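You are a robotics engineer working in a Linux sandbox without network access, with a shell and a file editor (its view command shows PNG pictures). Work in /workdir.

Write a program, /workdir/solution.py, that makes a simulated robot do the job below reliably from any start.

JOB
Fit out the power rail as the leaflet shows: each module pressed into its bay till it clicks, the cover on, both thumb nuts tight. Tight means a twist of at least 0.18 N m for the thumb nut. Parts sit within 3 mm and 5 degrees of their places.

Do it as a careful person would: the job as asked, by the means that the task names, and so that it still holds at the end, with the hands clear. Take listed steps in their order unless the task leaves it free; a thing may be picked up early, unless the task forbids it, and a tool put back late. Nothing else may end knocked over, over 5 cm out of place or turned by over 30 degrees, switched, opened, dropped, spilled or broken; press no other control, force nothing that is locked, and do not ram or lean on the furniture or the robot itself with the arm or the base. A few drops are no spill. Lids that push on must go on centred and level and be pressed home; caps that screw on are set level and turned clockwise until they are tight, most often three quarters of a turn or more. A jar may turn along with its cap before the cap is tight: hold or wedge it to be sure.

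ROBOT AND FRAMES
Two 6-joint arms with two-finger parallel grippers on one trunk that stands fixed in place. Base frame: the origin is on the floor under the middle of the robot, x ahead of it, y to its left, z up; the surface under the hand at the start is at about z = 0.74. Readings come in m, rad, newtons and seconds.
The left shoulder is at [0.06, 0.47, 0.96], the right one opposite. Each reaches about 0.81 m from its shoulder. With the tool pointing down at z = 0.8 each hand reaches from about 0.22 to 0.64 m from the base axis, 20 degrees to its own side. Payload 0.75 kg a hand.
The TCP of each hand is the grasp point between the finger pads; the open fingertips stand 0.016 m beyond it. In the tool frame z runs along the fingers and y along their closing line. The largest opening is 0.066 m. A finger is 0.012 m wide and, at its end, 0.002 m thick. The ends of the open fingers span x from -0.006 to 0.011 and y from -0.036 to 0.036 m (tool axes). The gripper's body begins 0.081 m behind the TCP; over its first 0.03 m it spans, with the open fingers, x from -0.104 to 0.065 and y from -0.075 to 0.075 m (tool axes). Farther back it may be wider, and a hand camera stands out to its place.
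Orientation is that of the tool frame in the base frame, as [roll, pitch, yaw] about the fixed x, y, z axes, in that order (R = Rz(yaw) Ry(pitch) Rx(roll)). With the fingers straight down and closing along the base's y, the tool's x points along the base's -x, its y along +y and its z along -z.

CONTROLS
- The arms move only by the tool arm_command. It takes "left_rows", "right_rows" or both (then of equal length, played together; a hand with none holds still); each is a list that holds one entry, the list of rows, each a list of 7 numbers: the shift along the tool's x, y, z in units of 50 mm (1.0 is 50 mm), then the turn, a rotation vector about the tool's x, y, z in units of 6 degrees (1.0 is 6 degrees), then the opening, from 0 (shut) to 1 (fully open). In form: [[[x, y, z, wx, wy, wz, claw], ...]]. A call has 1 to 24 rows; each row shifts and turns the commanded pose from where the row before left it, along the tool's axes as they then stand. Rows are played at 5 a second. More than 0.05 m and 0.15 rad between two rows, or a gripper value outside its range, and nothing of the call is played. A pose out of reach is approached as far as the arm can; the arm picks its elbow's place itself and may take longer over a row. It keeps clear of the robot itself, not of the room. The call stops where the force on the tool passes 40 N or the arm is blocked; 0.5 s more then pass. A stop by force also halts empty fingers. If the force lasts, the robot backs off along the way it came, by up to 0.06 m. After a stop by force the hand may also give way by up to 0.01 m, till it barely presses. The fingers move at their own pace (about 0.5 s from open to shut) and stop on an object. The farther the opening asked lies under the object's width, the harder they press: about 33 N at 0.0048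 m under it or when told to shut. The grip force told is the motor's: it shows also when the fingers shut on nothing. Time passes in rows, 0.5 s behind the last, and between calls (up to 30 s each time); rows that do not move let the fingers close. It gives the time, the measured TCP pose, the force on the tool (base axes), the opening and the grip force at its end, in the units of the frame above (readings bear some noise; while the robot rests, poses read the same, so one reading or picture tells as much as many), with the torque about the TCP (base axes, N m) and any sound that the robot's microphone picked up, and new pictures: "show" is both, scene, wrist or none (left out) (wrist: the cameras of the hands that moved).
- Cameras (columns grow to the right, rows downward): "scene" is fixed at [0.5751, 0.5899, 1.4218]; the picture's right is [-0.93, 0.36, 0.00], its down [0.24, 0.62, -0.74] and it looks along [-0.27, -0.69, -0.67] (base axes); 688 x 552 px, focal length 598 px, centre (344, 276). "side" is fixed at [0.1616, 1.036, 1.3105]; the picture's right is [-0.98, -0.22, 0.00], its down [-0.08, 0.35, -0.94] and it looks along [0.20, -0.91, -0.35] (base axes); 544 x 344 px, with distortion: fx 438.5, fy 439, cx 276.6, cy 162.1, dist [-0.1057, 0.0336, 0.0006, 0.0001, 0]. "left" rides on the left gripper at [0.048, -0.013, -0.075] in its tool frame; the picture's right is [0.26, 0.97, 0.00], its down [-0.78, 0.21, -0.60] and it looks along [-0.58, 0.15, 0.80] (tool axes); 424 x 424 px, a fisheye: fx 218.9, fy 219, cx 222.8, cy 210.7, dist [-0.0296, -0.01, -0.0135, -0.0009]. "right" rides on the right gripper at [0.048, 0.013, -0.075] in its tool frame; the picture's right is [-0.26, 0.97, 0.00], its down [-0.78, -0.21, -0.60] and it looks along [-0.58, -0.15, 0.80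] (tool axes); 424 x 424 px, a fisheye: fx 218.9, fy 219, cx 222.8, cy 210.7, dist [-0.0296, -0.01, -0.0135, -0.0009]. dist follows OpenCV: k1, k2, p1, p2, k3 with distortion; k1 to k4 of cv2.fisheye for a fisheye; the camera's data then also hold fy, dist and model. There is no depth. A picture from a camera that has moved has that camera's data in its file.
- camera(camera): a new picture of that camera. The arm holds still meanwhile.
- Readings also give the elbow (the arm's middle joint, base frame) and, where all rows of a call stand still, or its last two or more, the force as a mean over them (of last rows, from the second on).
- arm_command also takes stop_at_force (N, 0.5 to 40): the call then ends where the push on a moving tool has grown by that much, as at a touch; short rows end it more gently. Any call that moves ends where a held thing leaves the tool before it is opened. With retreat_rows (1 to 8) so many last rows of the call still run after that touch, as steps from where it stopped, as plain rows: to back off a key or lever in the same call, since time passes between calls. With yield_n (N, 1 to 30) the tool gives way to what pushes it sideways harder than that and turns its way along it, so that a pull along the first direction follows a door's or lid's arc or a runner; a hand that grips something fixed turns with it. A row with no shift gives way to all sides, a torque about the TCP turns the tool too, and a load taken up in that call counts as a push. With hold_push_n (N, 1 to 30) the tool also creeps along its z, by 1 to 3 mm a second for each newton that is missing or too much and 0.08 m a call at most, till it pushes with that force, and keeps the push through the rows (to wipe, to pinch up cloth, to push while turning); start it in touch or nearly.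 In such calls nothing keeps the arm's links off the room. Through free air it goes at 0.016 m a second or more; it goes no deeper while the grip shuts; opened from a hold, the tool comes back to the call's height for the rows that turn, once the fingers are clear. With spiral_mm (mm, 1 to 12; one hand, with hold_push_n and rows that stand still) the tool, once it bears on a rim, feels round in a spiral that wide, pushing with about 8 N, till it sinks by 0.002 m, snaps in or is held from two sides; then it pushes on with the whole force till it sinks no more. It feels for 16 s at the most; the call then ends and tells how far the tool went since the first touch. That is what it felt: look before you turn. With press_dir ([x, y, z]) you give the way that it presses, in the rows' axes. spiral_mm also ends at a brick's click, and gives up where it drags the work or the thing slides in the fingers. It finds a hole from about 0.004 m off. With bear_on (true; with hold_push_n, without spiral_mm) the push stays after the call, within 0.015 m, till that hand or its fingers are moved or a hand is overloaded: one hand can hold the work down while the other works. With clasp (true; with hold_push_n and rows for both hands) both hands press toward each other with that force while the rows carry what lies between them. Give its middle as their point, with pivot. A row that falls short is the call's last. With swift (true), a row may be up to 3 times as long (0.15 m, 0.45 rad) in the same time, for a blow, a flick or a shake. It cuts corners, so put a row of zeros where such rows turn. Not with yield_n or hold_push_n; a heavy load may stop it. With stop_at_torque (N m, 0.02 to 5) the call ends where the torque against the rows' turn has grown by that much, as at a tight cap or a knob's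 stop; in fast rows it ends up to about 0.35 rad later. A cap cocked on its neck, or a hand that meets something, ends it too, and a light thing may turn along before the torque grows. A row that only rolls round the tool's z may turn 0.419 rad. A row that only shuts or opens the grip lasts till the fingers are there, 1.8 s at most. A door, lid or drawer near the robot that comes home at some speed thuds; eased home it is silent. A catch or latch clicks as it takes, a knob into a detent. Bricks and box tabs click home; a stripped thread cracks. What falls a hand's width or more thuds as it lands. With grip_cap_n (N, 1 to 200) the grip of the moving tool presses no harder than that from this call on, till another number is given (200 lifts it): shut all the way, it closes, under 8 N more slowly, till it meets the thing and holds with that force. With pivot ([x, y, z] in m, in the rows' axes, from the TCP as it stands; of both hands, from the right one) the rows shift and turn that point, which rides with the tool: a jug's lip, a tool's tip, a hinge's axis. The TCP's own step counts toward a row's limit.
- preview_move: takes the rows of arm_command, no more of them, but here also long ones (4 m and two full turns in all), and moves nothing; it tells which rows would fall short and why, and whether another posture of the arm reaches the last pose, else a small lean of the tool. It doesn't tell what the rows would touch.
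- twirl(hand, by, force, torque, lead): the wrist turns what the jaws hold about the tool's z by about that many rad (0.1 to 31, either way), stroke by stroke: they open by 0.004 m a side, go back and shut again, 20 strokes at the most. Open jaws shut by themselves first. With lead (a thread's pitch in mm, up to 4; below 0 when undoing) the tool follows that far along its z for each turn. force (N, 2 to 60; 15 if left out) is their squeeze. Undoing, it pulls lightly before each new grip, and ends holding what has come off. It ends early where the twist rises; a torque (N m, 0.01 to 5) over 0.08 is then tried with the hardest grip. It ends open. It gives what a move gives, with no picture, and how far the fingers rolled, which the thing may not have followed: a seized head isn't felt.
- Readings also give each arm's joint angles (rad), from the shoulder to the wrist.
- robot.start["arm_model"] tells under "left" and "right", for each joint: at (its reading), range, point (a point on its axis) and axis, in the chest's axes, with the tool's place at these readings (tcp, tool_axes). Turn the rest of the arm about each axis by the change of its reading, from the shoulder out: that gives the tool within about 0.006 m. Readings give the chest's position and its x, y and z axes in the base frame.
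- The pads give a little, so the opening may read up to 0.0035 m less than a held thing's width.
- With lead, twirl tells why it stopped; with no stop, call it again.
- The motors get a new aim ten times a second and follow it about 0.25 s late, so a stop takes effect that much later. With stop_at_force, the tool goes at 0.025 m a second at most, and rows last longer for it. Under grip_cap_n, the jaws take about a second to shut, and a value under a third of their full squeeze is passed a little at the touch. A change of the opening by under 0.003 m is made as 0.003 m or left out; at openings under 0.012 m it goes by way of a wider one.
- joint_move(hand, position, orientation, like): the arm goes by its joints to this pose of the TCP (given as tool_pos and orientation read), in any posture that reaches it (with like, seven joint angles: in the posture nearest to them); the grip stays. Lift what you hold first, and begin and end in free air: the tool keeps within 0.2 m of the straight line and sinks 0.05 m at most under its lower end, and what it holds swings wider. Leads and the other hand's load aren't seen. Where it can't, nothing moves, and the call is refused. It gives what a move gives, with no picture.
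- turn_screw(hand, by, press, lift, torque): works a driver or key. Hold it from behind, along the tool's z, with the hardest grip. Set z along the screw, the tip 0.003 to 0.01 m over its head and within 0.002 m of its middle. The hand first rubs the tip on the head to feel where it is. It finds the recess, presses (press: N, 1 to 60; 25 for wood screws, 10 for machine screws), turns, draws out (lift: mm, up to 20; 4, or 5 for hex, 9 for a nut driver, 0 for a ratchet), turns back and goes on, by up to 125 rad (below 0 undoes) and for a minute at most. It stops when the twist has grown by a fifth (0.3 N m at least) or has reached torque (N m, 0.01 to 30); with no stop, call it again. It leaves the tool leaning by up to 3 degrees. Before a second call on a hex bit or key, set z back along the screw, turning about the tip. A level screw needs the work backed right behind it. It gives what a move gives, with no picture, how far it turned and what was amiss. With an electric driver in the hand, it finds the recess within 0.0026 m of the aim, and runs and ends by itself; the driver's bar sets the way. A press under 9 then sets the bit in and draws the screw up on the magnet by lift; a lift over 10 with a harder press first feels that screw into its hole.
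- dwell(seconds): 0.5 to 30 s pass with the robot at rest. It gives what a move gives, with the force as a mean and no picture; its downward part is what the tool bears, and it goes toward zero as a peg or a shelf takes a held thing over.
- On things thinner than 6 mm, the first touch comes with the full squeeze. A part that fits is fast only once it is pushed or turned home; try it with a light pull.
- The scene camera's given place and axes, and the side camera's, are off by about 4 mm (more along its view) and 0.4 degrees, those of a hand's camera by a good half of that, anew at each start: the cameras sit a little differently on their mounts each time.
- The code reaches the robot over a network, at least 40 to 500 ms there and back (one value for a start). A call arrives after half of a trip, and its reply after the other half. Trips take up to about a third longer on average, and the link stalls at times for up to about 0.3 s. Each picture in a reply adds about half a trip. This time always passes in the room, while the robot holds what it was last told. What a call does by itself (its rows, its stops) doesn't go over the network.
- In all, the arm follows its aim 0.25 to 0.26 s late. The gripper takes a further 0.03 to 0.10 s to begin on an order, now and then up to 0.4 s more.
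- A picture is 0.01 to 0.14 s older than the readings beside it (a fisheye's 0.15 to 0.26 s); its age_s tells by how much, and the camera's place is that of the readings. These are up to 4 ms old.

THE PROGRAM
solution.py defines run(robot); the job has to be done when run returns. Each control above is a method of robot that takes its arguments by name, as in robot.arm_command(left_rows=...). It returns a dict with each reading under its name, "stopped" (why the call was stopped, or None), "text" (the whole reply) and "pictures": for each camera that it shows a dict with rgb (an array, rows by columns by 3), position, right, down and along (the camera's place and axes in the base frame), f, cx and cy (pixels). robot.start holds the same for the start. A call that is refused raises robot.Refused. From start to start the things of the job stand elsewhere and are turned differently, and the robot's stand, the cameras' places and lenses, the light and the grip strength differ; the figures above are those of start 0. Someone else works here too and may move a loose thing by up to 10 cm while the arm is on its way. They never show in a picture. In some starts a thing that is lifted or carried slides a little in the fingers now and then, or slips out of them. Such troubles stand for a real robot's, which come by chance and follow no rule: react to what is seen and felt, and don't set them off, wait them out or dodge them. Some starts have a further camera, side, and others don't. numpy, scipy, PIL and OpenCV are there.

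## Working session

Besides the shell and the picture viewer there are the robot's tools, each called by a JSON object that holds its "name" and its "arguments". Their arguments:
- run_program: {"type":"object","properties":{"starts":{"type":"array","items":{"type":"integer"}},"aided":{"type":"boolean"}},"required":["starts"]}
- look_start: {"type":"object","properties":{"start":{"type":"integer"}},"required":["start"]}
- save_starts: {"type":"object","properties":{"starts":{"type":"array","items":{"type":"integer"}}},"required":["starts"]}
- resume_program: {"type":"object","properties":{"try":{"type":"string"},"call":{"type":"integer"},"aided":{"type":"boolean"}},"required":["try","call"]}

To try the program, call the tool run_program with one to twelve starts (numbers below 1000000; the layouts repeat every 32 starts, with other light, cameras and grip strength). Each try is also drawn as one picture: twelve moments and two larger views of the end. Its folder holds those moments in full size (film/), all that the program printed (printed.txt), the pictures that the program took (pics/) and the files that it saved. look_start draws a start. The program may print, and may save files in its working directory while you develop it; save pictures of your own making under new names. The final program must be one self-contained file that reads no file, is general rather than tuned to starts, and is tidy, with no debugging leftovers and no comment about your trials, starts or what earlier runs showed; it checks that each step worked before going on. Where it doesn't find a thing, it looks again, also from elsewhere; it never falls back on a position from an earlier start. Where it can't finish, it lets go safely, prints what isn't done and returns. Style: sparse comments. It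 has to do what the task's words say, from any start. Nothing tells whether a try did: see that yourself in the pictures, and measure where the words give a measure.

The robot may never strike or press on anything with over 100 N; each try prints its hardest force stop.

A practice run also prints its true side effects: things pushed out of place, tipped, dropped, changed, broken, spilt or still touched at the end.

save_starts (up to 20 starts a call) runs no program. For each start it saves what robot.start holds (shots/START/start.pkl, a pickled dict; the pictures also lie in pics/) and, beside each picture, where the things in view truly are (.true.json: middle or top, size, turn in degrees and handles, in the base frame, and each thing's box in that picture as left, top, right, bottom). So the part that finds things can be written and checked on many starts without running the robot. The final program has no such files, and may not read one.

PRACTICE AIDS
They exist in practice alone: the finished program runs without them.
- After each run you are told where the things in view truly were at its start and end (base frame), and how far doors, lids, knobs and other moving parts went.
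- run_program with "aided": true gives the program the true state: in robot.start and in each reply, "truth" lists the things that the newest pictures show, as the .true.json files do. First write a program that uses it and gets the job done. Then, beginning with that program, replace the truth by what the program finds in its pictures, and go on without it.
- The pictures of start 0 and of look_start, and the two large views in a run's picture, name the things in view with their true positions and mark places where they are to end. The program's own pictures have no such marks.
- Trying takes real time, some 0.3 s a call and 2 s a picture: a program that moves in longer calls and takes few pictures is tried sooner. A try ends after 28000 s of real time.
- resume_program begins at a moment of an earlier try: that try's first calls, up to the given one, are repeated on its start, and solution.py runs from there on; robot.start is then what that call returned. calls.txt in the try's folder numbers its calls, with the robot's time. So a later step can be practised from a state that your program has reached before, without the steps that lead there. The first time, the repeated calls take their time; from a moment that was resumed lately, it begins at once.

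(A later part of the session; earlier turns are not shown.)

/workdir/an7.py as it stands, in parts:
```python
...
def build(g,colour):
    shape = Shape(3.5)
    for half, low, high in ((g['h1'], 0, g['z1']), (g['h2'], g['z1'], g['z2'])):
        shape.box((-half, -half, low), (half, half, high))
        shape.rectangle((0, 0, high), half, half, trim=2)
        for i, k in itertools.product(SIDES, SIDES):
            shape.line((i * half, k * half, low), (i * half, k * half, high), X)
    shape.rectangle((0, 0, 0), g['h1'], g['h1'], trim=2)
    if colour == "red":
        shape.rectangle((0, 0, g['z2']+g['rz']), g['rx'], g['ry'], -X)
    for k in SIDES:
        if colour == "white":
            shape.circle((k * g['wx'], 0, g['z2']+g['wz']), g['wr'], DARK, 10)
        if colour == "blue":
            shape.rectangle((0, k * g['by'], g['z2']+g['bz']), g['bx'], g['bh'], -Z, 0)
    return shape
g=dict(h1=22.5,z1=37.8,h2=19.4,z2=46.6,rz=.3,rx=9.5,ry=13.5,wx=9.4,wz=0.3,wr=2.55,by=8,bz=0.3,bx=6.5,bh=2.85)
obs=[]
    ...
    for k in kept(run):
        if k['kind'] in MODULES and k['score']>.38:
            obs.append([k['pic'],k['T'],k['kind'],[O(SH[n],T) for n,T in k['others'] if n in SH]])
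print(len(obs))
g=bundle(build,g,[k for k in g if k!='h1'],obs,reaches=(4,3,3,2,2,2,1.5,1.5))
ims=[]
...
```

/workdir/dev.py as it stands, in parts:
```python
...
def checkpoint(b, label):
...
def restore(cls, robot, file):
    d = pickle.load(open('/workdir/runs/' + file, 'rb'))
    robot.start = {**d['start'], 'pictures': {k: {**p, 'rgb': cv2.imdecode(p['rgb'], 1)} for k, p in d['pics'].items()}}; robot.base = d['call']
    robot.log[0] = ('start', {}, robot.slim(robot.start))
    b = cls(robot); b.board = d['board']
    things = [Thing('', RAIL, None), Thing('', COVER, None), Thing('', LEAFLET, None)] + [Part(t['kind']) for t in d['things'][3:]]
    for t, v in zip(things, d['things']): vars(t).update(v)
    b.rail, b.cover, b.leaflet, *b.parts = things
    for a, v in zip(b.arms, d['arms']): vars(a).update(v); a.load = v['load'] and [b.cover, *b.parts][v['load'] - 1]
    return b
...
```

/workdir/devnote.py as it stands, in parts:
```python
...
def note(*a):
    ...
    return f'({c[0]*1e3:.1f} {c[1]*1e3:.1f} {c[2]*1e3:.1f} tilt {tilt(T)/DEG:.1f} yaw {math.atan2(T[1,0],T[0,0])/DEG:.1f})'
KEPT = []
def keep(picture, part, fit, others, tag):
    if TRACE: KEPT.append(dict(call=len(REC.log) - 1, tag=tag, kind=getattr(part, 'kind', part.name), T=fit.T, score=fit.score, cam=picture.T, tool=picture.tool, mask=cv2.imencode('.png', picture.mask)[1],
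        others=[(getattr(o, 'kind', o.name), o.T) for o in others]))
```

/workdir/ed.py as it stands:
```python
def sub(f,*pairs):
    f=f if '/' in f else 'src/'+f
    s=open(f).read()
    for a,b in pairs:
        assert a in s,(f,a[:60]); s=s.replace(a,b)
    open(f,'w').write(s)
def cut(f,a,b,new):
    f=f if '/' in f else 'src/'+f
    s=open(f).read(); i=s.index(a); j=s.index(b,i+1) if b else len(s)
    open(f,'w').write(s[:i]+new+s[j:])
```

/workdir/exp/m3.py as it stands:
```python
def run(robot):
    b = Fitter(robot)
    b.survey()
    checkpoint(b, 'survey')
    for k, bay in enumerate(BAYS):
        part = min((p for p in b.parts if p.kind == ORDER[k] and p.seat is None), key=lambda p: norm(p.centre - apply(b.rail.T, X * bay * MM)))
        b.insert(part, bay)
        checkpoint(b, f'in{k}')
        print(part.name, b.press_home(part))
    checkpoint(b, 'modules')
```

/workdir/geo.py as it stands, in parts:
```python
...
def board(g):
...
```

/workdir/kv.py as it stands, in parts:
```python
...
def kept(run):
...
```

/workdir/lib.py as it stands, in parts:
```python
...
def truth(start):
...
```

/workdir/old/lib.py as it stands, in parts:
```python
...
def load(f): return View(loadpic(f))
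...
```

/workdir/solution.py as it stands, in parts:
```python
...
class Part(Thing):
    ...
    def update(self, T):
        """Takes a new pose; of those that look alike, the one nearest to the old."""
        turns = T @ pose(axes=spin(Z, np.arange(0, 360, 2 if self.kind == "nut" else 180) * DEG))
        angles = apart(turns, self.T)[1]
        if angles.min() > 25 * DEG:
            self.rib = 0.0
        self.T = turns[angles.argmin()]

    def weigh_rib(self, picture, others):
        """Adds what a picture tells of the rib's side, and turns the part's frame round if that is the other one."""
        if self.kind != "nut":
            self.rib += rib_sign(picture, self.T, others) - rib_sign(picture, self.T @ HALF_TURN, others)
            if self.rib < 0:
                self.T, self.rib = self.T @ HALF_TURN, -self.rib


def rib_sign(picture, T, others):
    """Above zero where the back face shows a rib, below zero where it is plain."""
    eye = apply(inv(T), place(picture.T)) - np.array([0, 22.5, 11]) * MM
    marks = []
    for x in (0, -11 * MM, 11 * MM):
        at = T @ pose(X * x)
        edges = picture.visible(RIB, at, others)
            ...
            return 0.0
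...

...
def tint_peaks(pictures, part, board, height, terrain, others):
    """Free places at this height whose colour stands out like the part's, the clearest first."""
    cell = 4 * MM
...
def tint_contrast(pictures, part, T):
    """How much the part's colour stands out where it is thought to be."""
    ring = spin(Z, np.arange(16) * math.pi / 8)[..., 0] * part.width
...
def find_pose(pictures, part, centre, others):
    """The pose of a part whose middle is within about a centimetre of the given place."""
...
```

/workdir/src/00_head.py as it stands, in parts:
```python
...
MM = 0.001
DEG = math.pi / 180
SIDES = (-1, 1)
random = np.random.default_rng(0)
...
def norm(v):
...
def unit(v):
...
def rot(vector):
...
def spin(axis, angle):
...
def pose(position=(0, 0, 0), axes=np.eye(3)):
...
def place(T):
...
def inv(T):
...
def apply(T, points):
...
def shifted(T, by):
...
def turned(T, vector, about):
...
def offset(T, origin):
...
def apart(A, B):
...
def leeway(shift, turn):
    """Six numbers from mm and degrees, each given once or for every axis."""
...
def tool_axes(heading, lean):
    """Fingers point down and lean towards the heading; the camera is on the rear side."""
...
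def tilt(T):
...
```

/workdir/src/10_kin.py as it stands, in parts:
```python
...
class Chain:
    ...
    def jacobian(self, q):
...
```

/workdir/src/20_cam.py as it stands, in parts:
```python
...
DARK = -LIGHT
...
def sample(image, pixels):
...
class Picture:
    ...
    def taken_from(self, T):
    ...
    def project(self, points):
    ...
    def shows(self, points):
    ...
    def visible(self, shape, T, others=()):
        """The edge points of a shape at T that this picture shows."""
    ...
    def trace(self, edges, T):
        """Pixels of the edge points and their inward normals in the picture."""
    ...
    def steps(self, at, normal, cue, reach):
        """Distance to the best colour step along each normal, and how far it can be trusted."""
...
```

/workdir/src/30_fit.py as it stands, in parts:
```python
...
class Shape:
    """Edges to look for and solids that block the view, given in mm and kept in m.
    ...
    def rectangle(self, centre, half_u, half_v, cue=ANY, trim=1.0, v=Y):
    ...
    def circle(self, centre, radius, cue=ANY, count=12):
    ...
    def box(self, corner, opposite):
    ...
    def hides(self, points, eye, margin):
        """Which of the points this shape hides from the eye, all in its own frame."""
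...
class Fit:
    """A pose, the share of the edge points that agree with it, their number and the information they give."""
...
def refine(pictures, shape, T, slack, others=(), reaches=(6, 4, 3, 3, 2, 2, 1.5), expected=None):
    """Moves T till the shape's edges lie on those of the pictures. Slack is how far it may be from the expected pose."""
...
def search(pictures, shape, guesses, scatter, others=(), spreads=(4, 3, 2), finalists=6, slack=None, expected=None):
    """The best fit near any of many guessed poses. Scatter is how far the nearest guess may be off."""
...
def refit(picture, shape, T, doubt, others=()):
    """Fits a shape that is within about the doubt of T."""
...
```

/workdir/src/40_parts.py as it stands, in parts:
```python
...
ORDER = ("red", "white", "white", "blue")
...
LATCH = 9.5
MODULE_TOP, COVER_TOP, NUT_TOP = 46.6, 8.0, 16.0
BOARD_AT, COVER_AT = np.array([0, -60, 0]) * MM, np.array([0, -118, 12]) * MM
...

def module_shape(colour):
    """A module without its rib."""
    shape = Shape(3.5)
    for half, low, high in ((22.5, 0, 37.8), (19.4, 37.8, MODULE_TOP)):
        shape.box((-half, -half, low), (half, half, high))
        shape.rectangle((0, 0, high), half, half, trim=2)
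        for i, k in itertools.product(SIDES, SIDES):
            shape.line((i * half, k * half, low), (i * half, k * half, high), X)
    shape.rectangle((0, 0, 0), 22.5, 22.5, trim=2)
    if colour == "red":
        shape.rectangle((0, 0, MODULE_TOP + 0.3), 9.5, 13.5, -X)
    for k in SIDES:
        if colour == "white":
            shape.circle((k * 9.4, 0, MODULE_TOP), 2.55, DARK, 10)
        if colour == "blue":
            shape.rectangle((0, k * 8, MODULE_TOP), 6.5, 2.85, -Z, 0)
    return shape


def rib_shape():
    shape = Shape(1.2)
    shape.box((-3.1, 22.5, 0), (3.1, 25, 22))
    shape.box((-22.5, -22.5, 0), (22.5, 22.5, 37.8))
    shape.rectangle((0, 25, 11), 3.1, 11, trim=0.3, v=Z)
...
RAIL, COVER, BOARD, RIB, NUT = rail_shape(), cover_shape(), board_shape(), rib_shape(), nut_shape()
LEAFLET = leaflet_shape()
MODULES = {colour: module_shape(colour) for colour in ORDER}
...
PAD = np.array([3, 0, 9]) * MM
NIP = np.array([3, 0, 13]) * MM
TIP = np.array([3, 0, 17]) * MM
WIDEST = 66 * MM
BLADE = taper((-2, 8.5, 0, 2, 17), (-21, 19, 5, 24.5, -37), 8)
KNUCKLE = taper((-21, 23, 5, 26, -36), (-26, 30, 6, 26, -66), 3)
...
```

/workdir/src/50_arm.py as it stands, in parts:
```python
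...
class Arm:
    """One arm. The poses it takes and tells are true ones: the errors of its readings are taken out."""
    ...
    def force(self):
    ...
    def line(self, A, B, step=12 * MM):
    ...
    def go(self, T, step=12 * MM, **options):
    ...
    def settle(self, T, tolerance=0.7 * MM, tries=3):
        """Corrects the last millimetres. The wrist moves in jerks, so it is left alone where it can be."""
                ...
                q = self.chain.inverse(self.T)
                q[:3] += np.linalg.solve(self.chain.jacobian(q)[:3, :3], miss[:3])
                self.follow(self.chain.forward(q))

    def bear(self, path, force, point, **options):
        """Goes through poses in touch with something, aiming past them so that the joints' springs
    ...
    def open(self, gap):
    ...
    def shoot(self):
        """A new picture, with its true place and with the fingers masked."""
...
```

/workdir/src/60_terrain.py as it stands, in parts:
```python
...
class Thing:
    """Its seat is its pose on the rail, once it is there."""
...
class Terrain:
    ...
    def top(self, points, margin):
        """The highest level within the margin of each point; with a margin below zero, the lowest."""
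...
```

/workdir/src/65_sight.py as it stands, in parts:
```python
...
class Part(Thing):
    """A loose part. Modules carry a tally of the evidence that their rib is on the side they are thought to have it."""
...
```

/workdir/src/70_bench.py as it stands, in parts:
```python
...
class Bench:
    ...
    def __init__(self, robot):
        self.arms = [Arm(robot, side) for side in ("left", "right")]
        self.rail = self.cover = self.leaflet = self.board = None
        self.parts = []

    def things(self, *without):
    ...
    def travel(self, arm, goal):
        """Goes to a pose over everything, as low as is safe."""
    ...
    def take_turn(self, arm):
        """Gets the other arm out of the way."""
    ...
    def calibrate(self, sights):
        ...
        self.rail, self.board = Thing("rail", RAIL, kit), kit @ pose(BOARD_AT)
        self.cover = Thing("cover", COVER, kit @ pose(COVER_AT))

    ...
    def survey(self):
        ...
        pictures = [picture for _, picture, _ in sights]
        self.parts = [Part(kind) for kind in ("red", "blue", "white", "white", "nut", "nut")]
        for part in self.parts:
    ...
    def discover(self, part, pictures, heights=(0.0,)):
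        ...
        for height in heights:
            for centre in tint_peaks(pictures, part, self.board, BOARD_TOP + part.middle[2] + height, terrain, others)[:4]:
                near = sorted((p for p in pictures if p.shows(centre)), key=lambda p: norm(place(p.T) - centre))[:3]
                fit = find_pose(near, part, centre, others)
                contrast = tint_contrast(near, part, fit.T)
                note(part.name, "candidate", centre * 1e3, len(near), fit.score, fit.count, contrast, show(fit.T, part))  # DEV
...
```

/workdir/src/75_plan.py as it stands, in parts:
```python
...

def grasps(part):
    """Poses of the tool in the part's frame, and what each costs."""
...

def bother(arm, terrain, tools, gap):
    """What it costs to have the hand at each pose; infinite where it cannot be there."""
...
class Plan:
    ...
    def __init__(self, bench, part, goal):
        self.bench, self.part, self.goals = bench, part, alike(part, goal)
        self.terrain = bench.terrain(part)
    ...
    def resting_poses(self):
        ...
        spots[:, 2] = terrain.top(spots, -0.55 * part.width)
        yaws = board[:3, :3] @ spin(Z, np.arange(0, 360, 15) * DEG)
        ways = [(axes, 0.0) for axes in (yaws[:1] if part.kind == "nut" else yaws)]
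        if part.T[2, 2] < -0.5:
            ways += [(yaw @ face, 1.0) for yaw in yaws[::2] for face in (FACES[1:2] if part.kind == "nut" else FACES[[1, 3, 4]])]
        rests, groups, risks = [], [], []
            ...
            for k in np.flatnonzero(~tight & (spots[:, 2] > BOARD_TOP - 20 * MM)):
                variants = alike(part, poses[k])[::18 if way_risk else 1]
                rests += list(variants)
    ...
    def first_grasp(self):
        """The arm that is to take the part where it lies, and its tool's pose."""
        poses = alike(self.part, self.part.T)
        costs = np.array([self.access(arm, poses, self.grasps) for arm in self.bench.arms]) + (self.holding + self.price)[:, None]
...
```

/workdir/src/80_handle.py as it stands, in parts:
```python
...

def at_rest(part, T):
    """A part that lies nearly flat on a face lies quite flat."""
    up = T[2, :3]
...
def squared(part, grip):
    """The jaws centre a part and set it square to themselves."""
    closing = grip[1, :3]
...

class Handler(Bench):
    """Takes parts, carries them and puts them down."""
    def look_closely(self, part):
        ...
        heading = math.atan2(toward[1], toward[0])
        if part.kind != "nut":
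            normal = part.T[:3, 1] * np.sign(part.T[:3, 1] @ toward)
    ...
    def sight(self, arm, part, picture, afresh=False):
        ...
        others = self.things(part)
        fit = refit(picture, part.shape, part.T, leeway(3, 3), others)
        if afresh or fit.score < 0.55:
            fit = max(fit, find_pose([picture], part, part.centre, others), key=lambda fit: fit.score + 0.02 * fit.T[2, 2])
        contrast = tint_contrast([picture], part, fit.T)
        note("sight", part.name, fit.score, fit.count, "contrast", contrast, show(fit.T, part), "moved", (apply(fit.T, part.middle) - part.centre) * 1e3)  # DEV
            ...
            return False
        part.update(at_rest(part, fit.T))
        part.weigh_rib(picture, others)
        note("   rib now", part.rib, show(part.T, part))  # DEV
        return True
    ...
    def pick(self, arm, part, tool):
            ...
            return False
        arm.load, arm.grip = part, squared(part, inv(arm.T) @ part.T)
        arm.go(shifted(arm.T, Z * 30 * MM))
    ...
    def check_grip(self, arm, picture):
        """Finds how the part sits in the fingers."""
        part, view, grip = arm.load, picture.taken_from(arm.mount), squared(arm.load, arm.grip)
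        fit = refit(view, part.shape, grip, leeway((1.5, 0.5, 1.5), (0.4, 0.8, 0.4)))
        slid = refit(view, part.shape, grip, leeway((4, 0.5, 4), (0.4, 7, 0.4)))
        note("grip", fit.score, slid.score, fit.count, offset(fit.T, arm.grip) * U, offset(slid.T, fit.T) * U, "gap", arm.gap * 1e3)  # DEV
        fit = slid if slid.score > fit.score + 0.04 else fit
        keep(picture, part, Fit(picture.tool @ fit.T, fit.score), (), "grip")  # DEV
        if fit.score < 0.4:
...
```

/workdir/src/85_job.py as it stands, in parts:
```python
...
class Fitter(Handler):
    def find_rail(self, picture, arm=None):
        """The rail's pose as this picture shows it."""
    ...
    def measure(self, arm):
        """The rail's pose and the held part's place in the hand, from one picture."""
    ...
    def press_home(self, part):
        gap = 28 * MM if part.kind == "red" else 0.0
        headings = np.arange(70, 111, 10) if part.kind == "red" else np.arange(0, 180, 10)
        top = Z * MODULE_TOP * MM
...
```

View /workdir/v/a.png

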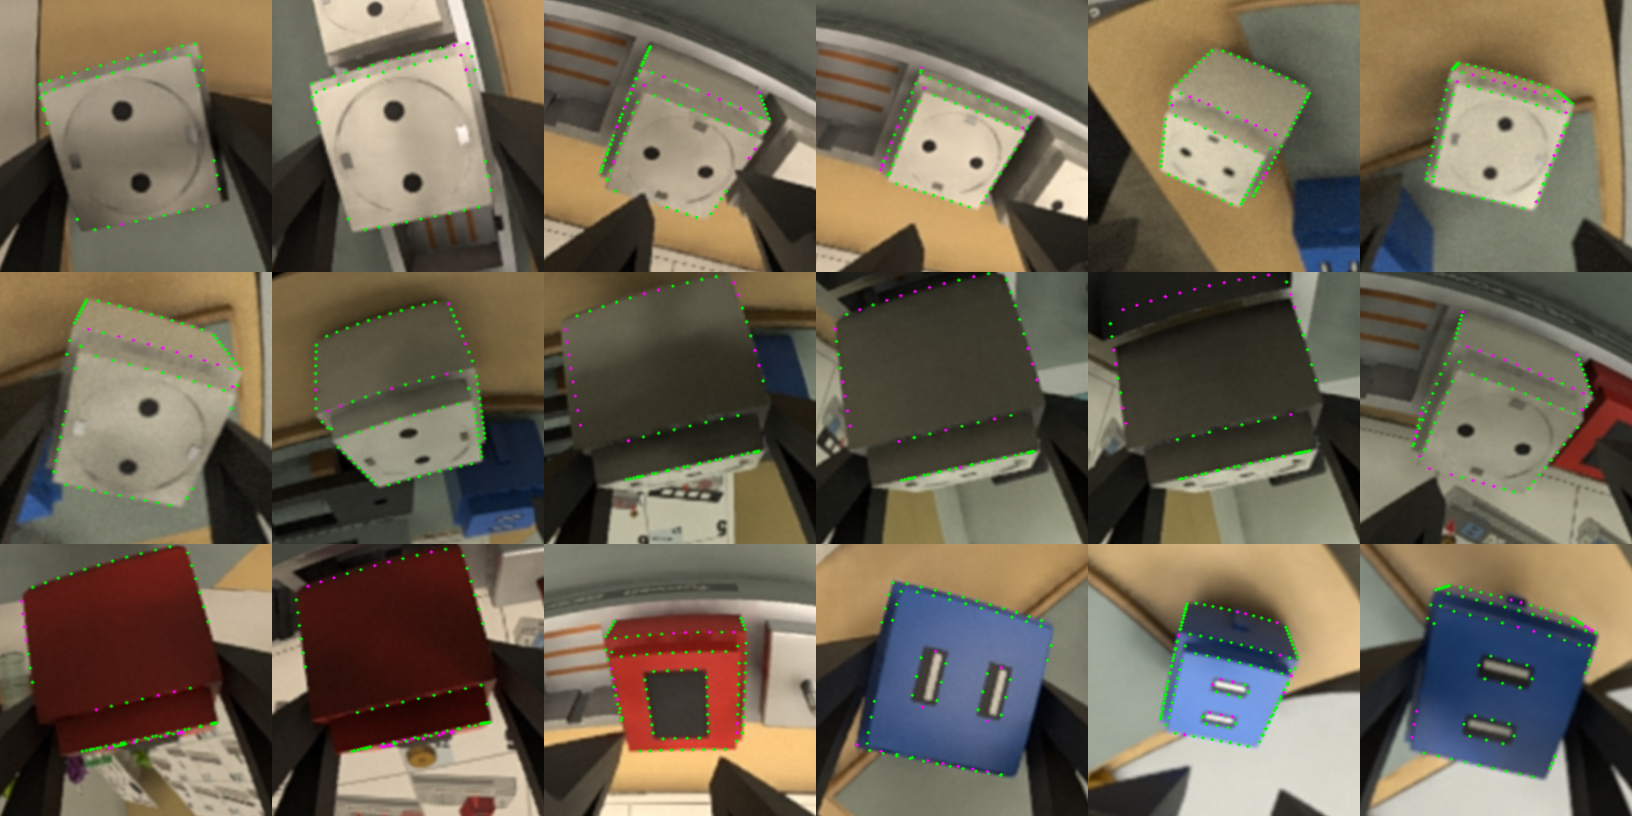

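```bash
cd /workdir; python3 - <<'E'
from lib import *
for t in truth(0): print({k:v for k,v in t.items() if k not in('box',)})
E
sed -i "s/g\['z2'\]+g\['wz'\]), g\['wr'\]/g['z2']+g['wz']), g['wr']/; s/shape.box((-half, -half, low), (half, half, high))/shape.box((-half, -half, low), (half, half, high-(2 if low else 0)))/; s/    shape.rectangle((0, 0, 0), g\['h1'\], g\['h1'\], trim=2)/    shape.rectangle((0, 0, g['z0']), g['h0'], g['h0'], trim=2)/; s/g=dict(h1=22.5,z1=37.8,h2=19.4,z2=46.6/g=dict(z0=0,h0=22.5,h1=22.5,z1=37.2,h2=19.4,z2=46.0/; s/if k!='h1'/if k not in ('h1','z2','h0')/; s/k\['score'\]>.38/k['score']>.38 and k['tag']!='bay'/" an7.py; python3 an7.py
```

```text
{'name': 'rail cover', 'centre': [0.435, -0.085, 0.766], 'size': [0.284, 0.058, 0.008], 'yaw': -90.0, 'tilt': 0, 'foot_top_z': [0.762, 0.77]}
{'name': 'red switch module', 'centre': [0.394, -0.376, 0.773], 'size': [0.045, 0.048, 0.047], 'yaw': -47.0, 'tilt': 0, 'foot_top_z': [0.75, 0.797]}
{'name': 'white mains module', 'centre': [0.377, 0.174, 0.77], 'size': [0.045, 0.048, 0.047], 'yaw': 146.0, 'tilt': 16, 'foot_top_z': [0.739, 0.802]}
{'name': 'white mains module', 'centre': [0.583, -0.375, 0.773], 'size': [0.045, 0.048, 0.047], 'yaw': -79.0, 'tilt': 0, 'foot_top_z': [0.75, 0.797]}
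{'name': 'blue charging module', 'centre': [0.418, 0.098, 0.773], 'size': [0.045, 0.048, 0.047], 'yaw': 93.0, 'tilt': 0, 'foot_top_z': [0.75, 0.797]}
{'name': 'thumb nut', 'centre': [0.553, 0.219, 0.758], 'size': [0.026, 0.026, 0.016], 'yaw': -28.0, 'tilt': 0, 'foot_top_z': [0.75, 0.766]}
{'name': 'thumb nut', 'centre': [0.488, -0.409, 0.753], 'size': [0.026, 0.026, 0.016], 'yaw': -177.0, 'tilt': 90, 'foot_top_z': [0.737, 0.768]}
{'name': 'power rail board', 'centre': [0.493, -0.085, 0.751], 'size': [0.62, 0.21, 0.022], 'yaw': -90.0, 'tilt': 0, 'foot_top_z': [0.74, 0.762]}
{'name': 'power rail', 'centre': [0.553, -0.085, 0.781], 'size': [0.284, 0.058, 0.063], 'yaw': -90.0, 'tilt': 0, 'foot_top_z': [0.75, 0.813]}
57
median miss 0.15583354788558398
z0=0.79(0.04), z1=37.45(0.02), h2=19.39(0.01), rz=0.45(0.03), rx=9.48(0.02), ry=13.50(0.03), wx=9.48(0.02), wz=-0.94(0.03), wr=2.39(0.01), by=8.04(0.02), bz=0.39(0.06), bx=6.70(0.04), bh=2.97(0.02)
```

View /workdir/v/a.png

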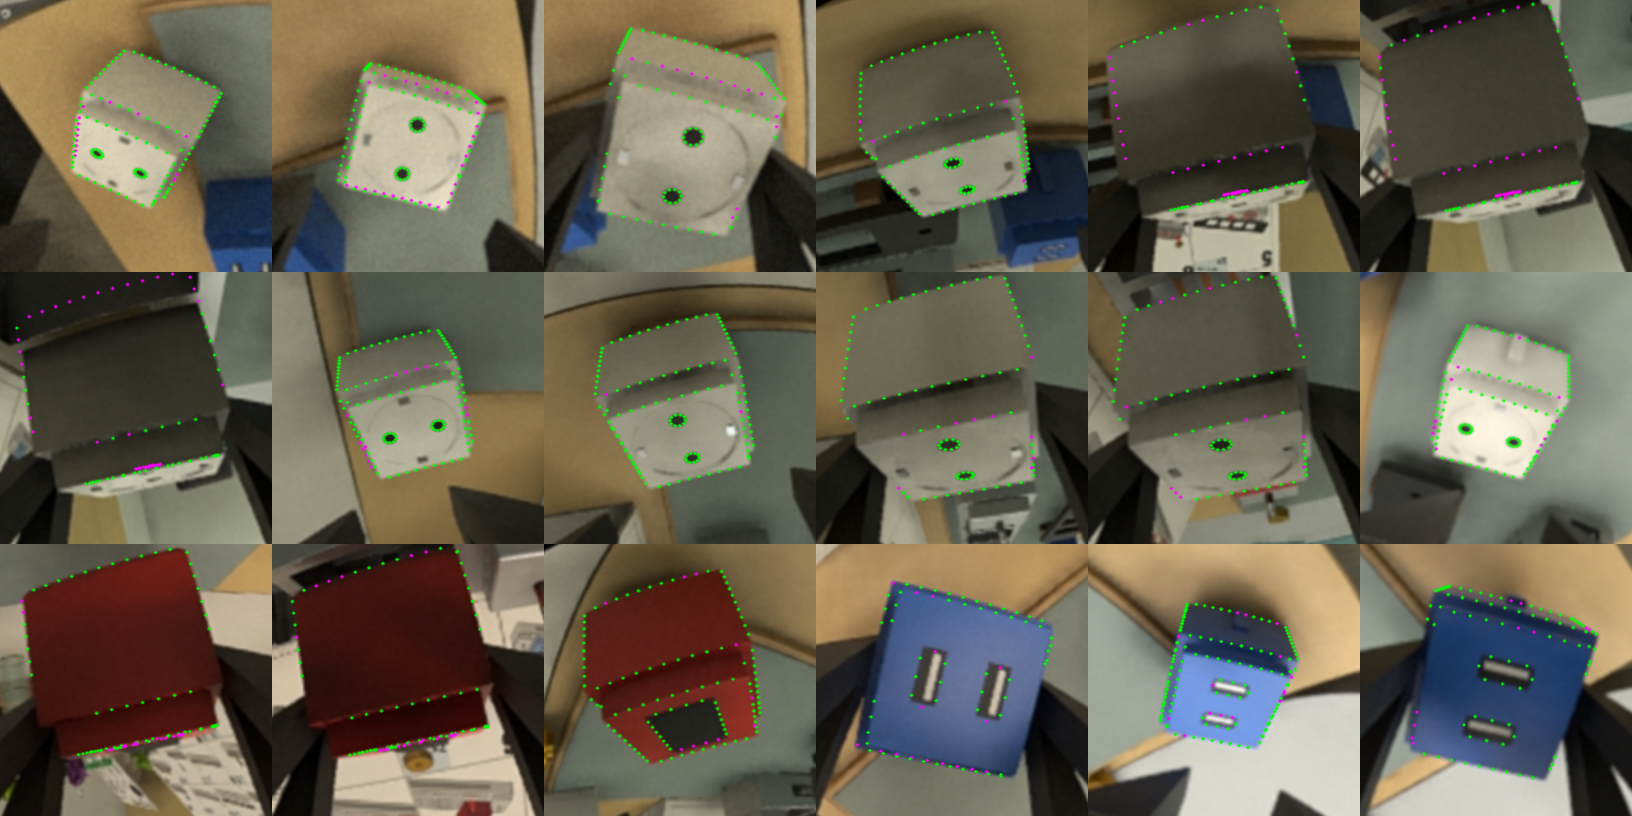

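```bash
cd /workdir; cat > t.py <<'E'
from ed import *
cut('40_parts.py','def module_shape','def rib_shape','''def module_shape(colour):
    """A module without its rib."""
    shape = Shape(3.5)
    shape.box((-22.5, -22.5, 0), (22.5, 22.5, SHOULDER))
    shape.box((-19.4, -19.4, SHOULDER), (19.4, 19.4, MODULE_TOP - 0.9))
    for half, low, high in ((22.5, 0.8, SHOULDER), (19.4, SHOULDER, MODULE_TOP)):
        shape.rectangle((0, 0, high), half, half, trim=2)
        for i, k in itertools.product(SIDES, SIDES):
            shape.line((i * half, k * half, low), (i * half, k * half, high), X)
    shape.rectangle((0, 0, 0.8), 22.5, 22.5, trim=2)
    if colour == "red":
        shape.rectangle((0, 0, MODULE_TOP + 0.45), 9.5, 13.5, -X)
    for k in SIDES:
        if colour == "white":
            shape.circle((k * 9.5, 0, MODULE_TOP - 0.9), 2.4, DARK, 10)
        if colour == "blue":
            shape.rectangle((0, k * 8, MODULE_TOP + 0.4), 6.7, 3, -Z, 0)
    return shape


''')
sub('40_parts.py',("MODULE_TOP, COVER_TOP, NUT_TOP = 46.6, 8.0, 16.0","SHOULDER, MODULE_TOP, COVER_TOP, NUT_TOP = 37.4, 46.0, 8.0, 16.0"),("(22.5, 22.5, 37.8))","(22.5, 22.5, SHOULDER))"))
sub('80_handle.py',("""        fit = refit(view, part.shape, grip, leeway((1.5, 0.5, 1.5), (0.4, 0.8, 0.4)))
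        slid = refit(view, part.shape, grip, leeway((4, 0.5, 4), (0.4, 7, 0.4)))
""","""        others = [Thing("", thing.shape, inv(picture.tool) @ thing.T) for thing in self.things()]
        fit = refit(view, part.shape, grip, leeway((1.5, 0.5, 1.5), (0.4, 0.8, 0.4)), others)
        slid = refit(view, part.shape, grip, leeway((4, 0.5, 4), (0.4, 7, 0.4)), others)
"""),("Fit(picture.tool @ fit.T, fit.score), (), ","Fit(picture.tool @ fit.T, fit.score), self.things(), "))
E
python3 t.py; sed -n '/^  84 plan/,/^ 103/p' runs/013_start4/trace.txt | grep -v "rib " | cut -c1-160; python3 jl.py 013_start4 left 93 102; cat > t.py <<'E'
from kv import *
for run in ('013_start0','013_start4'):
  for k in kept(run):
    if k['tag']=='grip':
        p=k['pic']; view=p.taken_from(inv(p.tool)@p.T); part=Part(k['kind']); g=squared(part,inv(p.tool)@k['T'])
        fit=refit(view,part.shape,g,leeway((1.5,.5,1.5),(.4,.8,.4))); slid=refit(view,part.shape,g,leeway((4,.5,4),(.4,7,.4)))
        h=lambda f:(lambda G:fmt(np.array([*apply(G,PAD)*1e3,180-tilt(G)/DEG])))(inv(f.T))
        print(run[-1],k['call'],k['kind'],f"{k['score']:.2f} -> {fit.score:.2f} {slid.score:.2f}",h(Fit(g)),h(fit),h(slid))
E
python3 t.py
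```

```text
  84 plan white module left 2.66 lean 40.00 closing [1.00 -0.00 0.00] rests 816
  87 sight white module 0.76 135 contrast 0.58 (501.4 238.4 773.1 tilt 0.1 yaw 6.9) moved [-0.77 1.67 0.79]
  91 at grasp [0.17 0.10 -1.75 0.09 0.16 -0.05] [10.5 -8.30 -3.90]
  92 gap 43.90 [-1.04 0.40 -0.95 0.10 -0.09 -0.17] [10.1 -7.90 -0.38]
  94 grip 0.72 0.72 91 [0.03 -0.03 0.37 -0.02 -0.09 -0.05] [-0.02 0.01 0.01 -0.01 -0.01 0.01] gap 43.90
  94 next 1.81 3.35
  97 grip 0.67 0.67 91 [-0.05 -0.03 -0.17 0.12 -0.15 -0.14] [-0.01 -0.00 -0.03 -0.00 -0.03 -0.00] gap 43.90
  97 rail 0.80 135 [0.60 0.19 -0.75 0.01 -0.02 -0.02]
 100    start [2.34 -4.40 8.46 -0.53 -0.82 -0.56]
 101    step [-1.36 -2.01 -5.41 2.66 -3.32 0.03] [-1.80 2.20 0.50]
 102    level [-1.34 -1.81 -8.28 0.08 0.37 -0.08] [-7.50 7.30 3.00]
 102    end [-1.34 -1.81 -8.28 0.08 0.37 -0.08] [-7.50 7.30 3.00]
 103 grip 0.63 0.72 90 [-0.43 -0.01 -0.92 -0.26 -1.15 0.18] [1.07 0.04 2.30 0.19 2.67 -0.12] gap 43.90
 93  4 dcmd   0.0 -63.6  19.9  10.1  37.0  15.4 | dq  -1.0 -47.2   5.7   9.3  46.8  17.6 | err   1.4  38.4   5.6  -8.7  -3.1  -1.0 | F  -0.3  -0.2  -3.8
 95 24 dcmd -129.1   8.0 -144.0  80.7 -697.6 1259.8 | dq -128.4 -44.4 -138.1  83.3 -692.1 1249.4 | err   2.2 -14.0  11.5  -6.1   2.3 -11.5 | F  -0.4   1.9   0.9
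 96  7 dcmd -12.6  54.9  57.5  45.4 -178.8  40.2 | dq -12.9  72.0  18.9  35.4 -162.3  63.9 | err   1.9   3.0 -27.0 -16.1  18.8  12.2 | F  -0.9  -0.5   1.4
 98  3 dcmd  10.8 -121.4 189.6  90.0 -171.6 -152.1 | dq   8.2 -81.9 207.9  95.9 -186.6 -157.1 | err  -0.7  42.6  -8.8 -10.2   3.8   7.2 | F   9.3 -10.4  -2.8
 99  2 dcmd  -5.2  47.3   5.6   0.0   0.0   0.0 | dq  -1.2   4.7   2.0  -2.3   3.2   4.4 | err   3.2   0.0 -12.3 -12.4   7.0  11.6 | F  -5.9   6.1   1.7
100  2 dcmd   0.1 -46.5 -19.7  -0.0   0.0   3.8 | dq  -2.0  -0.6 -26.5  -4.3   3.5   7.6 | err   1.1  45.9 -19.1 -16.7  10.5  15.4 | F   0.2   0.7  -2.0
101 19 dcmd   3.4  62.2  24.4  -4.0  14.0  -4.1 | dq  -0.9   2.8  51.8  20.7 -12.3 -34.8 | err  -3.1 -13.5   8.3   8.0 -15.7 -15.3 | F  -1.8   2.2   0.5
102  5 dcmd  -7.0  87.4 -180.7 -77.6 132.1 129.1 | dq  -3.0  80.0 -174.8 -80.8 137.4 138.9 | err   0.9 -20.9  14.2   4.9 -10.4  -5.6 | F  -7.5   7.3   3.0
[-261. -302. 2195.  -28. 1273. -244.]
0 39 red 0.64 -> 0.69 0.68 [0.00 -0.17 32.3 49.8] [-0.09 1.05 31.7 49.9] [0.06 1.55 31.6 50.0]
0 42 red 0.64 -> 0.68 0.67 [0.00 -0.31 32.3 49.9] [-0.14 1.03 31.7 50.0] [-0.16 1.10 31.7 50.1]
0 46 red 0.56 -> 0.58 0.59 [0.00 0.89 32.3 49.4] [-0.02 0.82 31.7 49.3] [-0.03 -5.06 32.0 47.9]
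0 74 white 0.68 -> 0.78 0.78 [-0.12 0.00 35.7 0.52] [-0.15 -0.03 35.0 0.23] [-0.14 -0.03 35.0 0.21]
0 90 white 0.59 -> 0.50 0.54 [7.69 -0.00 38.0 57.3] [5.41 0.33 37.5 57.1] [3.42 -0.09 37.4 57.2]
0 93 white 0.54 -> 0.46 0.68 [7.10 0.00 38.0 57.3] [4.84 0.21 37.4 57.3] [-0.20 -0.01 34.7 49.6]
0 98 white 0.56 -> 0.47 0.52 [5.36 0.00 38.4 57.3] [3.23 0.01 37.7 57.4] [14.0 -0.04 37.7 57.5]
0 124 white 0.40 -> 0.58 0.58 [0.12 -0.00 35.1 29.9] [-1.21 -0.36 33.8 29.7] [-1.29 -0.35 33.7 29.7]
0 126 white 0.39 -> 0.58 0.59 [-0.35 -0.00 34.9 29.7] [-1.18 -0.37 33.7 29.7] [-1.27 -0.37 33.7 29.7]
4 38 red 0.76 -> 0.73 0.73 [-0.00 0.94 33.8 40.3] [-0.28 0.93 33.4 40.4] [-0.29 0.96 33.4 40.6]
4 58 red 0.86 -> 0.84 0.84 [0.00 0.05 29.7 40.1] [0.13 0.05 29.1 40.0] [0.13 0.05 29.1 40.1]
4 60 red 0.80 -> 0.78 0.77 [0.00 0.18 29.7 40.4] [0.10 0.18 29.2 40.3] [0.10 0.19 29.1 40.4]
4 66 red 0.77 -> 0.75 0.75 [0.00 0.41 29.4 40.9] [0.15 0.44 28.8 40.9] [0.15 0.44 28.8 40.9]
4 94 white 0.72 -> 0.81 0.81 [0.00 0.21 31.3 40.2] [0.03 0.20 30.7 40.2] [0.03 0.21 30.7 40.2]
4 97 white 0.67 -> 0.74 0.74 [0.00 0.28 31.2 40.3] [0.04 0.27 30.7 40.4] [0.04 0.19 30.7 40.1]
4 103 white 0.72 -> 0.79 0.71 [0.00 -0.27 31.9 38.8] [-0.04 -0.25 31.2 38.9] [0.08 0.62 30.2 41.7]
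4 134 white 0.47 -> 0.50 0.49 [-0.00 -0.79 31.3 59.8] [0.04 -0.33 30.1 57.6] [-0.03 1.57 27.4 51.0]
4 137 white 0.77 -> 0.68 0.57 [-0.00 -1.53 31.0 59.7] [-0.00 0.61 30.8 59.6] [-0.11 0.97 27.8 50.4]
4 143 white 0.59 -> 0.55 0.55 [-0.00 -0.78 39.1 57.0] [0.08 -3.19 38.5 57.0] [0.14 -3.30 38.5 56.9]
4 171 blue 0.69 -> 0.69 0.69 [0.00 -0.03 31.7 9.78] [0.21 -0.05 31.4 9.69] [0.23 -0.07 31.3 9.67]
4 189 blue 0.81 -> 0.83 0.83 [0.00 1.05 32.3 49.8] [0.06 1.09 31.7 49.8] [0.07 1.09 31.6 49.8]
4 191 blue 0.78 -> 0.81 0.82 [0.00 0.86 32.7 49.7] [0.08 0.87 32.1 49.7] [0.08 0.88 32.1 49.7]
4 197 blue 0.82 -> 0.86 0.86 [0.00 0.94 32.4 51.4] [0.02 1.01 31.8 51.6] [0.03 1.01 31.8 51.6]
```

```bash
cd /workdir
cat > src/65_sight.py <<'E'


# ---------------------------------------------------------------- the loose parts

FACES = rot(np.array([0 * X, X, -X, Y, -Y, 2 * X]) * math.pi / 2)
QUARTERS = spin(Z, np.arange(4) * math.pi / 2)
HALF_TURN = pose(axes=QUARTERS[2])


class Part(Thing):
    """Width is what the jaws span, middle the point between them. Turns are those that leave its looks the same."""

    turns = np.array([0, 180]) * DEG
    doubt = leeway(3, 3)
    play = leeway((1.5, 0.5, 1.5), (0.4, 0.8, 0.4))
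    slide = leeway((4, 0.5, 4), (0.4, 7, 0.4))

    def __init__(self, name, shape, width, middle):
        super().__init__(name, shape, None)
        self.width, self.middle, self.opening = width * MM, np.array(middle) * MM, (width + 11) * MM

    @property
    def centre(self):
        return apply(self.T, self.middle)

    def poses(self, centres, axes):
        return pose(centres - axes @ self.middle, axes)

    def update(self, T):
        """Takes a new pose; of those that look alike, the one nearest to the old."""
        turns = T @ pose(axes=spin(Z, self.turns))
        self.T = turns[apart(turns, self.T)[1].argmin()]

    def weigh_rib(self, picture, others):
        pass

    def at_rest(self, T):
        """A part that lies nearly flat on a face lies quite flat."""
        up = T[2, :3]
        return turned(T, T[:3, :3] @ np.cross(self.flat(up), up), apply(T, self.middle))

    def flat(self, up):
        return np.round(up) * (np.abs(up).max() > math.cos(5 * DEG))

    def squared(self, grip):
        """The jaws centre a part and set it square to themselves."""
        closing = grip[1, :3]
        grip = turned(grip, grip[:3, :3] @ np.cross(self.across(closing), closing), apply(grip, self.middle))
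        return shifted(grip, -Y * apply(grip, self.middle)[1])

    def across(self, closing):
        return np.round(closing)


class SmallPart(Part):
    """Found by its tint, and may lie on any face."""

    def tinted(self, picture):
        return np.log(picture.rgb + 10) @ np.float32(self.tint)

    def peaks(self, pictures, board, height, terrain, others):
        """Free places at this height whose colour stands out like the part's, the clearest first."""
        cell = 4 * MM
        grid = np.stack(np.meshgrid(np.arange(-0.46, 0.46, cell), np.arange(-0.2, 0.24, cell), [0.0]), -1)[:, :, 0]
        points = apply(board, grid) * [1, 1, 0] + Z * height
        free = terrain.top(points, 0.25 * self.width) < height + 15 * MM
        size = self.width / cell
        layers = [np.full(free.shape, np.nan)]
        for picture in pictures:
            tint = sample(self.tinted(picture), picture.project(points))
            shown = picture.shows(points) & (norm(points - place(picture.T)) < 0.42)
            for other in others:
                shown &= ~other.shape.hides(apply(inv(other.T), points), apply(inv(other.T), place(picture.T)), MM)
            if shown.any():
                tint = np.uint8(np.clip((tint - np.median(tint[shown])) * 60 + 128, 0, 255))
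                around = cv2.medianBlur(np.where(shown, tint, np.uint8(128)), 2 * int(1.1 * size) + 1)
                layers.append(np.where(shown, (tint.astype(np.float32) - around) / 60, np.nan))
        response = np.nansum(np.clip(layers, -0.2, 0.7), 0) / (np.isfinite(layers).sum(0) + 0.5)
        response = cv2.GaussianBlur(np.float32(response), (0, 0), 0.25 * size)
        crest = (response >= cv2.dilate(response, np.ones((2 * int(0.5 * size) + 1,) * 2))) & (response > 0.04) & free
        return points[crest][np.argsort(-response[crest])]

    def contrast(self, pictures, T):
        """How much the part's colour stands out where it is thought to be."""
        ring = spin(Z, np.arange(16) * math.pi / 8)[..., 0] * self.width
        centre, contrasts = apply(T, self.middle), []
        for picture in pictures:
            across = np.cross(ring, unit(centre - place(picture.T)))
            inner, outer = centre + 0.35 * across, centre + 1.3 * self.width * unit(across)
            tint = self.tinted(picture)
            inner, outer = (sample(tint, picture.project(p))[picture.shows(p)] for p in (inner, outer))
            if len(inner) > 5 and len(outer) > 3:
                contrasts.append(np.percentile(inner, 70) - np.median(outer))
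        return np.median(contrasts) if contrasts else 0.0

    def locate(self, pictures, centre, others):
        """The part's pose, if its middle is within about a centimetre of the given place."""
        count = 5000
        faces = FACES[np.maximum(random.integers(-6, 6, count), 0)]
        axes = rot(random.normal(size=(count, 3)) * [0.17, 0.17, 0]) @ spin(Z, random.uniform(0, 2 * math.pi, count)) @ faces
        guesses = self.poses(centre + random.normal(size=(count, 3)) * 0.13 * self.width, axes)
        fit = search(pictures, self.shape, guesses, leeway(1.5, 0.2 / self.width), others)
        rivals = self.poses(apply(fit.T, self.middle), fit.T[:3, :3] @ self.lookalikes)
        fits = [refine(pictures, self.shape, T, leeway(4, 8), others, (4, 3, 2, 1.5)) for T in rivals]
        return max(fits, key=lambda fit: fit.score + 0.03 * fit.T[2, 2])

    def alike(self, T):
        """All poses in which it would do as well as in the given one."""
        return T[..., None, :, :] @ pose(axes=spin(Z, self.free_turns))


class Module(SmallPart):
    """Carries a tally of the evidence that its rib is on the side it is thought to be on."""

    TINTS = {"red": (1, -1, 0), "blue": (-1, 0, 1), "white": (0, 0, 1)}
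    lookalikes = (QUARTERS[:2, None] @ FACES).reshape(-1, 3, 3).swapaxes(1, 2)
    free_turns = np.zeros(1)
    rest_turns = np.arange(0, 360, 15) * DEG
    sides = FACES[[1, 3, 4]]

    def __init__(self, colour):
        super().__init__(colour + " module", MODULES[colour], 45, (0, 0, 23))
        self.colour, self.tint, self.rib = colour, self.TINTS[colour], 0.0

    def update(self, T):
        old = self.T
        super().update(T)
        self.rib *= apart(self.T, old)[1] < 25 * DEG

    def weigh_rib(self, picture, others):
        """Adds what a picture tells of the rib's side, and turns the part's frame round if that is the other one."""
        self.rib += self.rib_sign(picture, self.T, others) - self.rib_sign(picture, self.T @ HALF_TURN, others)
        if self.rib < 0:
            self.T, self.rib = self.T @ HALF_TURN, -self.rib

    @staticmethod
    def rib_sign(picture, T, others):
        """Above zero where the back face shows a rib, below zero where it is plain."""
        eye = apply(inv(T), place(picture.T)) - np.array([0, 22.5, 11]) * MM
        marks = []
        for x in (0, -11 * MM, 11 * MM):
            at = T @ pose(X * x)
            edges = picture.visible(RIB, at, others)
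            if len(edges) < 20 or eye[1] < 0.3 * norm(eye):
                return 0.0
            marks.append(picture.steps(*picture.trace(edges, at), edges[:, 3], 1.0)[1].mean())
        note("   rib", np.array(marks), norm(eye) * 1e3, unit(eye))  # DEV
        return np.clip((marks[0] - min(marks[1:]) - 0.08) / 0.06, -1, 2) * eye[1] / norm(eye) * (0.15 / norm(eye)) ** 2

    def grasps(self):
        """Poses of the tool in the part's frame, and what each costs. Fingers on the back face stay above the rib."""
        quarters, leans = (v.ravel() for v in np.meshgrid(range(4), np.arange(-170, 181, 10) * DEG))
        across = quarters % 2 == 0
        quarters, leans, across = (v[~across | (np.abs(leans) < 71 * DEG)] for v in (quarters, leans, across))
        axes = tool_axes(quarters * math.pi / 2, leans)
        return pose(np.outer(31.5 + 3.5 * across, Z * MM) - axes @ PAD, axes), 0.3 * np.sin(leans) ** 2


class Nut(SmallPart):
    tint = (0, 1, -1)
    lookalikes = FACES[[0, 5]]
    turns = np.arange(0, 360, 2) * DEG
    free_turns = np.arange(0, 360, 10) * DEG
    rest_turns = np.zeros(1)
    sides = FACES[1:2]

    def __init__(self):
        super().__init__("thumb nut", NUT, 26, (0, 0, 10))

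    def flat(self, up):
        return unit(up * [1, 1, 0]) if abs(up[2]) < 0.15 else np.round(up) * (abs(up[2]) > math.cos(9 * DEG))

    def across(self, closing):
        return unit(closing * [1, 1, 0])

    def grasps(self):
        leans = np.arange(-172.5, 181, 7.5) * DEG
        axes = tool_axes(0 * leans, leans)
        return pose(np.outer(9 + 1.5 * np.cos(leans), Z * MM) - axes @ NIP, axes), 0.3 * np.sin(leans) ** 2


class Cover(Part):
    """It is held by an end piece, with one finger in the outer window."""

    doubt = leeway((3, 3, 2), (0.6, 0.6, 1.2))
    play = leeway((1.5, 0.8, 1.5), (0.8, 1.5, 0.6))
    slide = leeway((4, 1, 4), (2, 7, 2))

    def __init__(self):
        super().__init__("cover", COVER, 45.35, (-119.3, 0, 4))

    def flat(self, up):
        return Z * (up[2] > math.cos(1.2 * DEG))

    def grasps(self):
        leans = np.tile(np.arange(0, 51, 5), 2) * DEG
        headings = np.repeat([90, -90], len(leans) // 2) * DEG
        axes = tool_axes(headings, leans)
        across = np.sin(headings) * (4.5 * np.tan(leans) - 5.25 * np.cos(leans))
        return pose(self.middle * X + (np.outer(across, Y) + Z) * MM - axes @ HEEL, axes), leans ** 2
E
cat > t.py <<'E'
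from ed import *
sub('40_parts.py',("TIP = np.array([3, 0, 17]) * MM\n","TIP = np.array([3, 0, 17]) * MM\nHEEL = np.array([8.25, 0, 17]) * MM\n"))
cut('75_plan.py','def grasps(part)','def bother','')
sub('75_plan.py',("alike(part, goal)","part.alike(goal)"),("grasps(part)","part.grasps()"),("alike(self.part, self.part.T)","self.part.alike(self.part.T)"),("alike(part, poses[k])","part.alike(poses[k])"),
("""        yaws = board[:3, :3] @ spin(Z, np.arange(0, 360, 15) * DEG)
        ways = [(axes, 0.0) for axes in (yaws[:1] if part.kind == "nut" else yaws)]
""","""        ways = [(axes, 0.0) for axes in board[:3, :3] @ spin(Z, part.rest_turns)]
"""),
("""for yaw in yaws[::2] for face in (FACES[1:2] if part.kind == "nut" else FACES[[1, 3, 4]])]""","""for yaw in board[:3, :3] @ spin(Z, np.arange(0, 360, 30) * DEG) for face in part.sides]"""))
cut('80_handle.py','def at_rest','class Handler','')
sub('80_handle.py',('if part.kind != "nut":','if isinstance(part, Module):'),("part.T, leeway(3, 3), others)","part.T, part.doubt, others)"),("find_pose([picture], part, part.centre, others)","part.locate([picture], part.centre, others)"),
("tint_contrast([picture], part, fit.T)","part.contrast([picture], fit.T)"),("at_rest(part, fit.T)","part.at_rest(fit.T)"),("squared(part, inv(arm.T) @ part.T)","part.squared(inv(arm.T) @ part.T)"),("squared(arm.load, arm.grip)","arm.load.squared(arm.grip)"),
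("leeway((1.5, 0.5, 1.5), (0.4, 0.8, 0.4))","part.play"),("leeway((4, 0.5, 4), (0.4, 7, 0.4))","part.slide"),("slid.score > fit.score + 0.04","slid.score > fit.score + 0.06"),('part.rib, show','getattr(part, "rib", 0), show'))
sub('70_bench.py',("""[Part(kind) for kind in ("red", "blue", "white", "white", "nut", "nut")]""","""[*(Module(colour) for colour in sorted(ORDER)), Nut(), Nut()]"""),
("tint_peaks(pictures, part, self.board,","part.peaks(pictures, self.board,"),("find_pose(near, part, centre, others)","part.locate(near, centre, others)"),("tint_contrast(near, part, fit.T)","part.contrast(near, fit.T)"),
("""        self.cover = Thing("cover", COVER, kit @ pose(COVER_AT))""","""        self.cover.T = kit @ pose(COVER_AT)"""),
("""        self.rail = self.cover = self.leaflet = self.board = None
        self.parts = []""","""        self.rail = self.leaflet = self.board = None
        self.cover, self.parts = Cover(), []"""))
sub('85_job.py',('part.kind == "red" else 0.0','part.colour == "red" else 0.0'),('if part.kind == "red" else np','if part.colour == "red" else np'))
sub('50_arm.py',("""                q[:3] += np.linalg.solve(self.chain.jacobian(q)[:3, :3], miss[:3])
""","""                J = self.chain.jacobian(q)[:3, :3]
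                q[:3] += J.T @ np.linalg.solve(J @ J.T + 0.08 ** 2 * np.eye(3), miss[:3])
"""))
sub('./dev.py',("""    things = [Thing('', RAIL, None), Thing('', COVER, None), Thing('', LEAFLET, None)] + [Part(t['kind']) for t in d['things'][3:]]""",
"""    things = [Thing('', RAIL, None), Cover(), Thing('', LEAFLET, None)] + [Nut() if 'nut' in t['name'] else Module(t['name'].split()[0]) for t in d['things'][3:]]"""))
sub('./devnote.py',("getattr(part, 'kind', part.name)","kind(part)"),("getattr(o, 'kind', o.name)","kind(o)"),("KEPT = []","KEPT = []\ndef kind(t): return 'nut' if 'nut' in t.name else (t.name.split() or [''])[0]"))
sub('exp/m3.py',("p.kind == ORDER[k]","kind(p) == ORDER[k]"))
E
python3 t.py; cat > exp/c1.py <<'E'
def run(robot):
    b = restore(Fitter, robot, '013_start4/ck_modules.pkl')
    cover = b.cover
    tools, price = cover.grasps()
    goal = b.rail.T @ pose(Z * 57 * MM)
    terrain, best = b.terrain(), []
    for arm in b.arms:
        flip = HALF_TURN if arm.outward < 0 else np.eye(4)
        cost = bother(arm, terrain, shifted(cover.T @ flip @ tools, Z * 3 * MM), cover.opening) + bother(arm, terrain, goal @ flip @ tools, cover.width + 4 * MM) + price
        note(arm.side, cost)
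        best.append((cost.min(), arm, flip, tools[cost.argmin()]))
    _, arm, flip, tool = min(best, key=lambda e: e[0])
    cover.T = cover.T @ flip
    b.take_turn(arm)
    arm.open(cover.opening)
    b.travel(arm, shifted(cover.T @ tool, Z * 35 * MM))
    picture = arm.shoot()
    fit = refit(picture, COVER, cover.T, cover.doubt, b.things(cover)); keep(picture, cover, fit, b.things(cover), 'sight')
    note('cover', fit.score, fit.count, offset(fit.T, cover.T) * U)
    cover.update(cover.at_rest(fit.T))
    b.find_rail(picture)
    T = cover.T @ tool
    arm.go(shifted(T, Z * 14 * MM)); arm.go(T, 5 * MM); arm.settle(T, MM, 2)
    note('at grasp', offset(arm.T, T) * U, arm.force)
    arm.open(0)
    note('gap', arm.gap * 1e3, offset(arm.T, T) * U, arm.force)
    arm.load, arm.grip = cover, cover.squared(inv(arm.T) @ cover.T)
    arm.go(shifted(arm.T, Z * 25 * MM), 6 * MM)
    b.check_grip(arm, arm.shoot())
    for back, z in ((-45, 85), (0, 100), (0, 85), (0, 73)):
        b.travel(arm, b.rail.T @ pose(np.array([0, back, z]) * MM) @ flip @ inv(arm.grip))
        rail = b.measure(arm)
        note('cover in rail', offset(inv(rail) @ arm.T @ arm.grip @ flip, np.eye(4)) * U, 'grip', offset(arm.grip, inv(tool)) * U)
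    checkpoint(b, 'hover')
E
./build.sh exp/c1.py
```

```text
1619 solution.py
```

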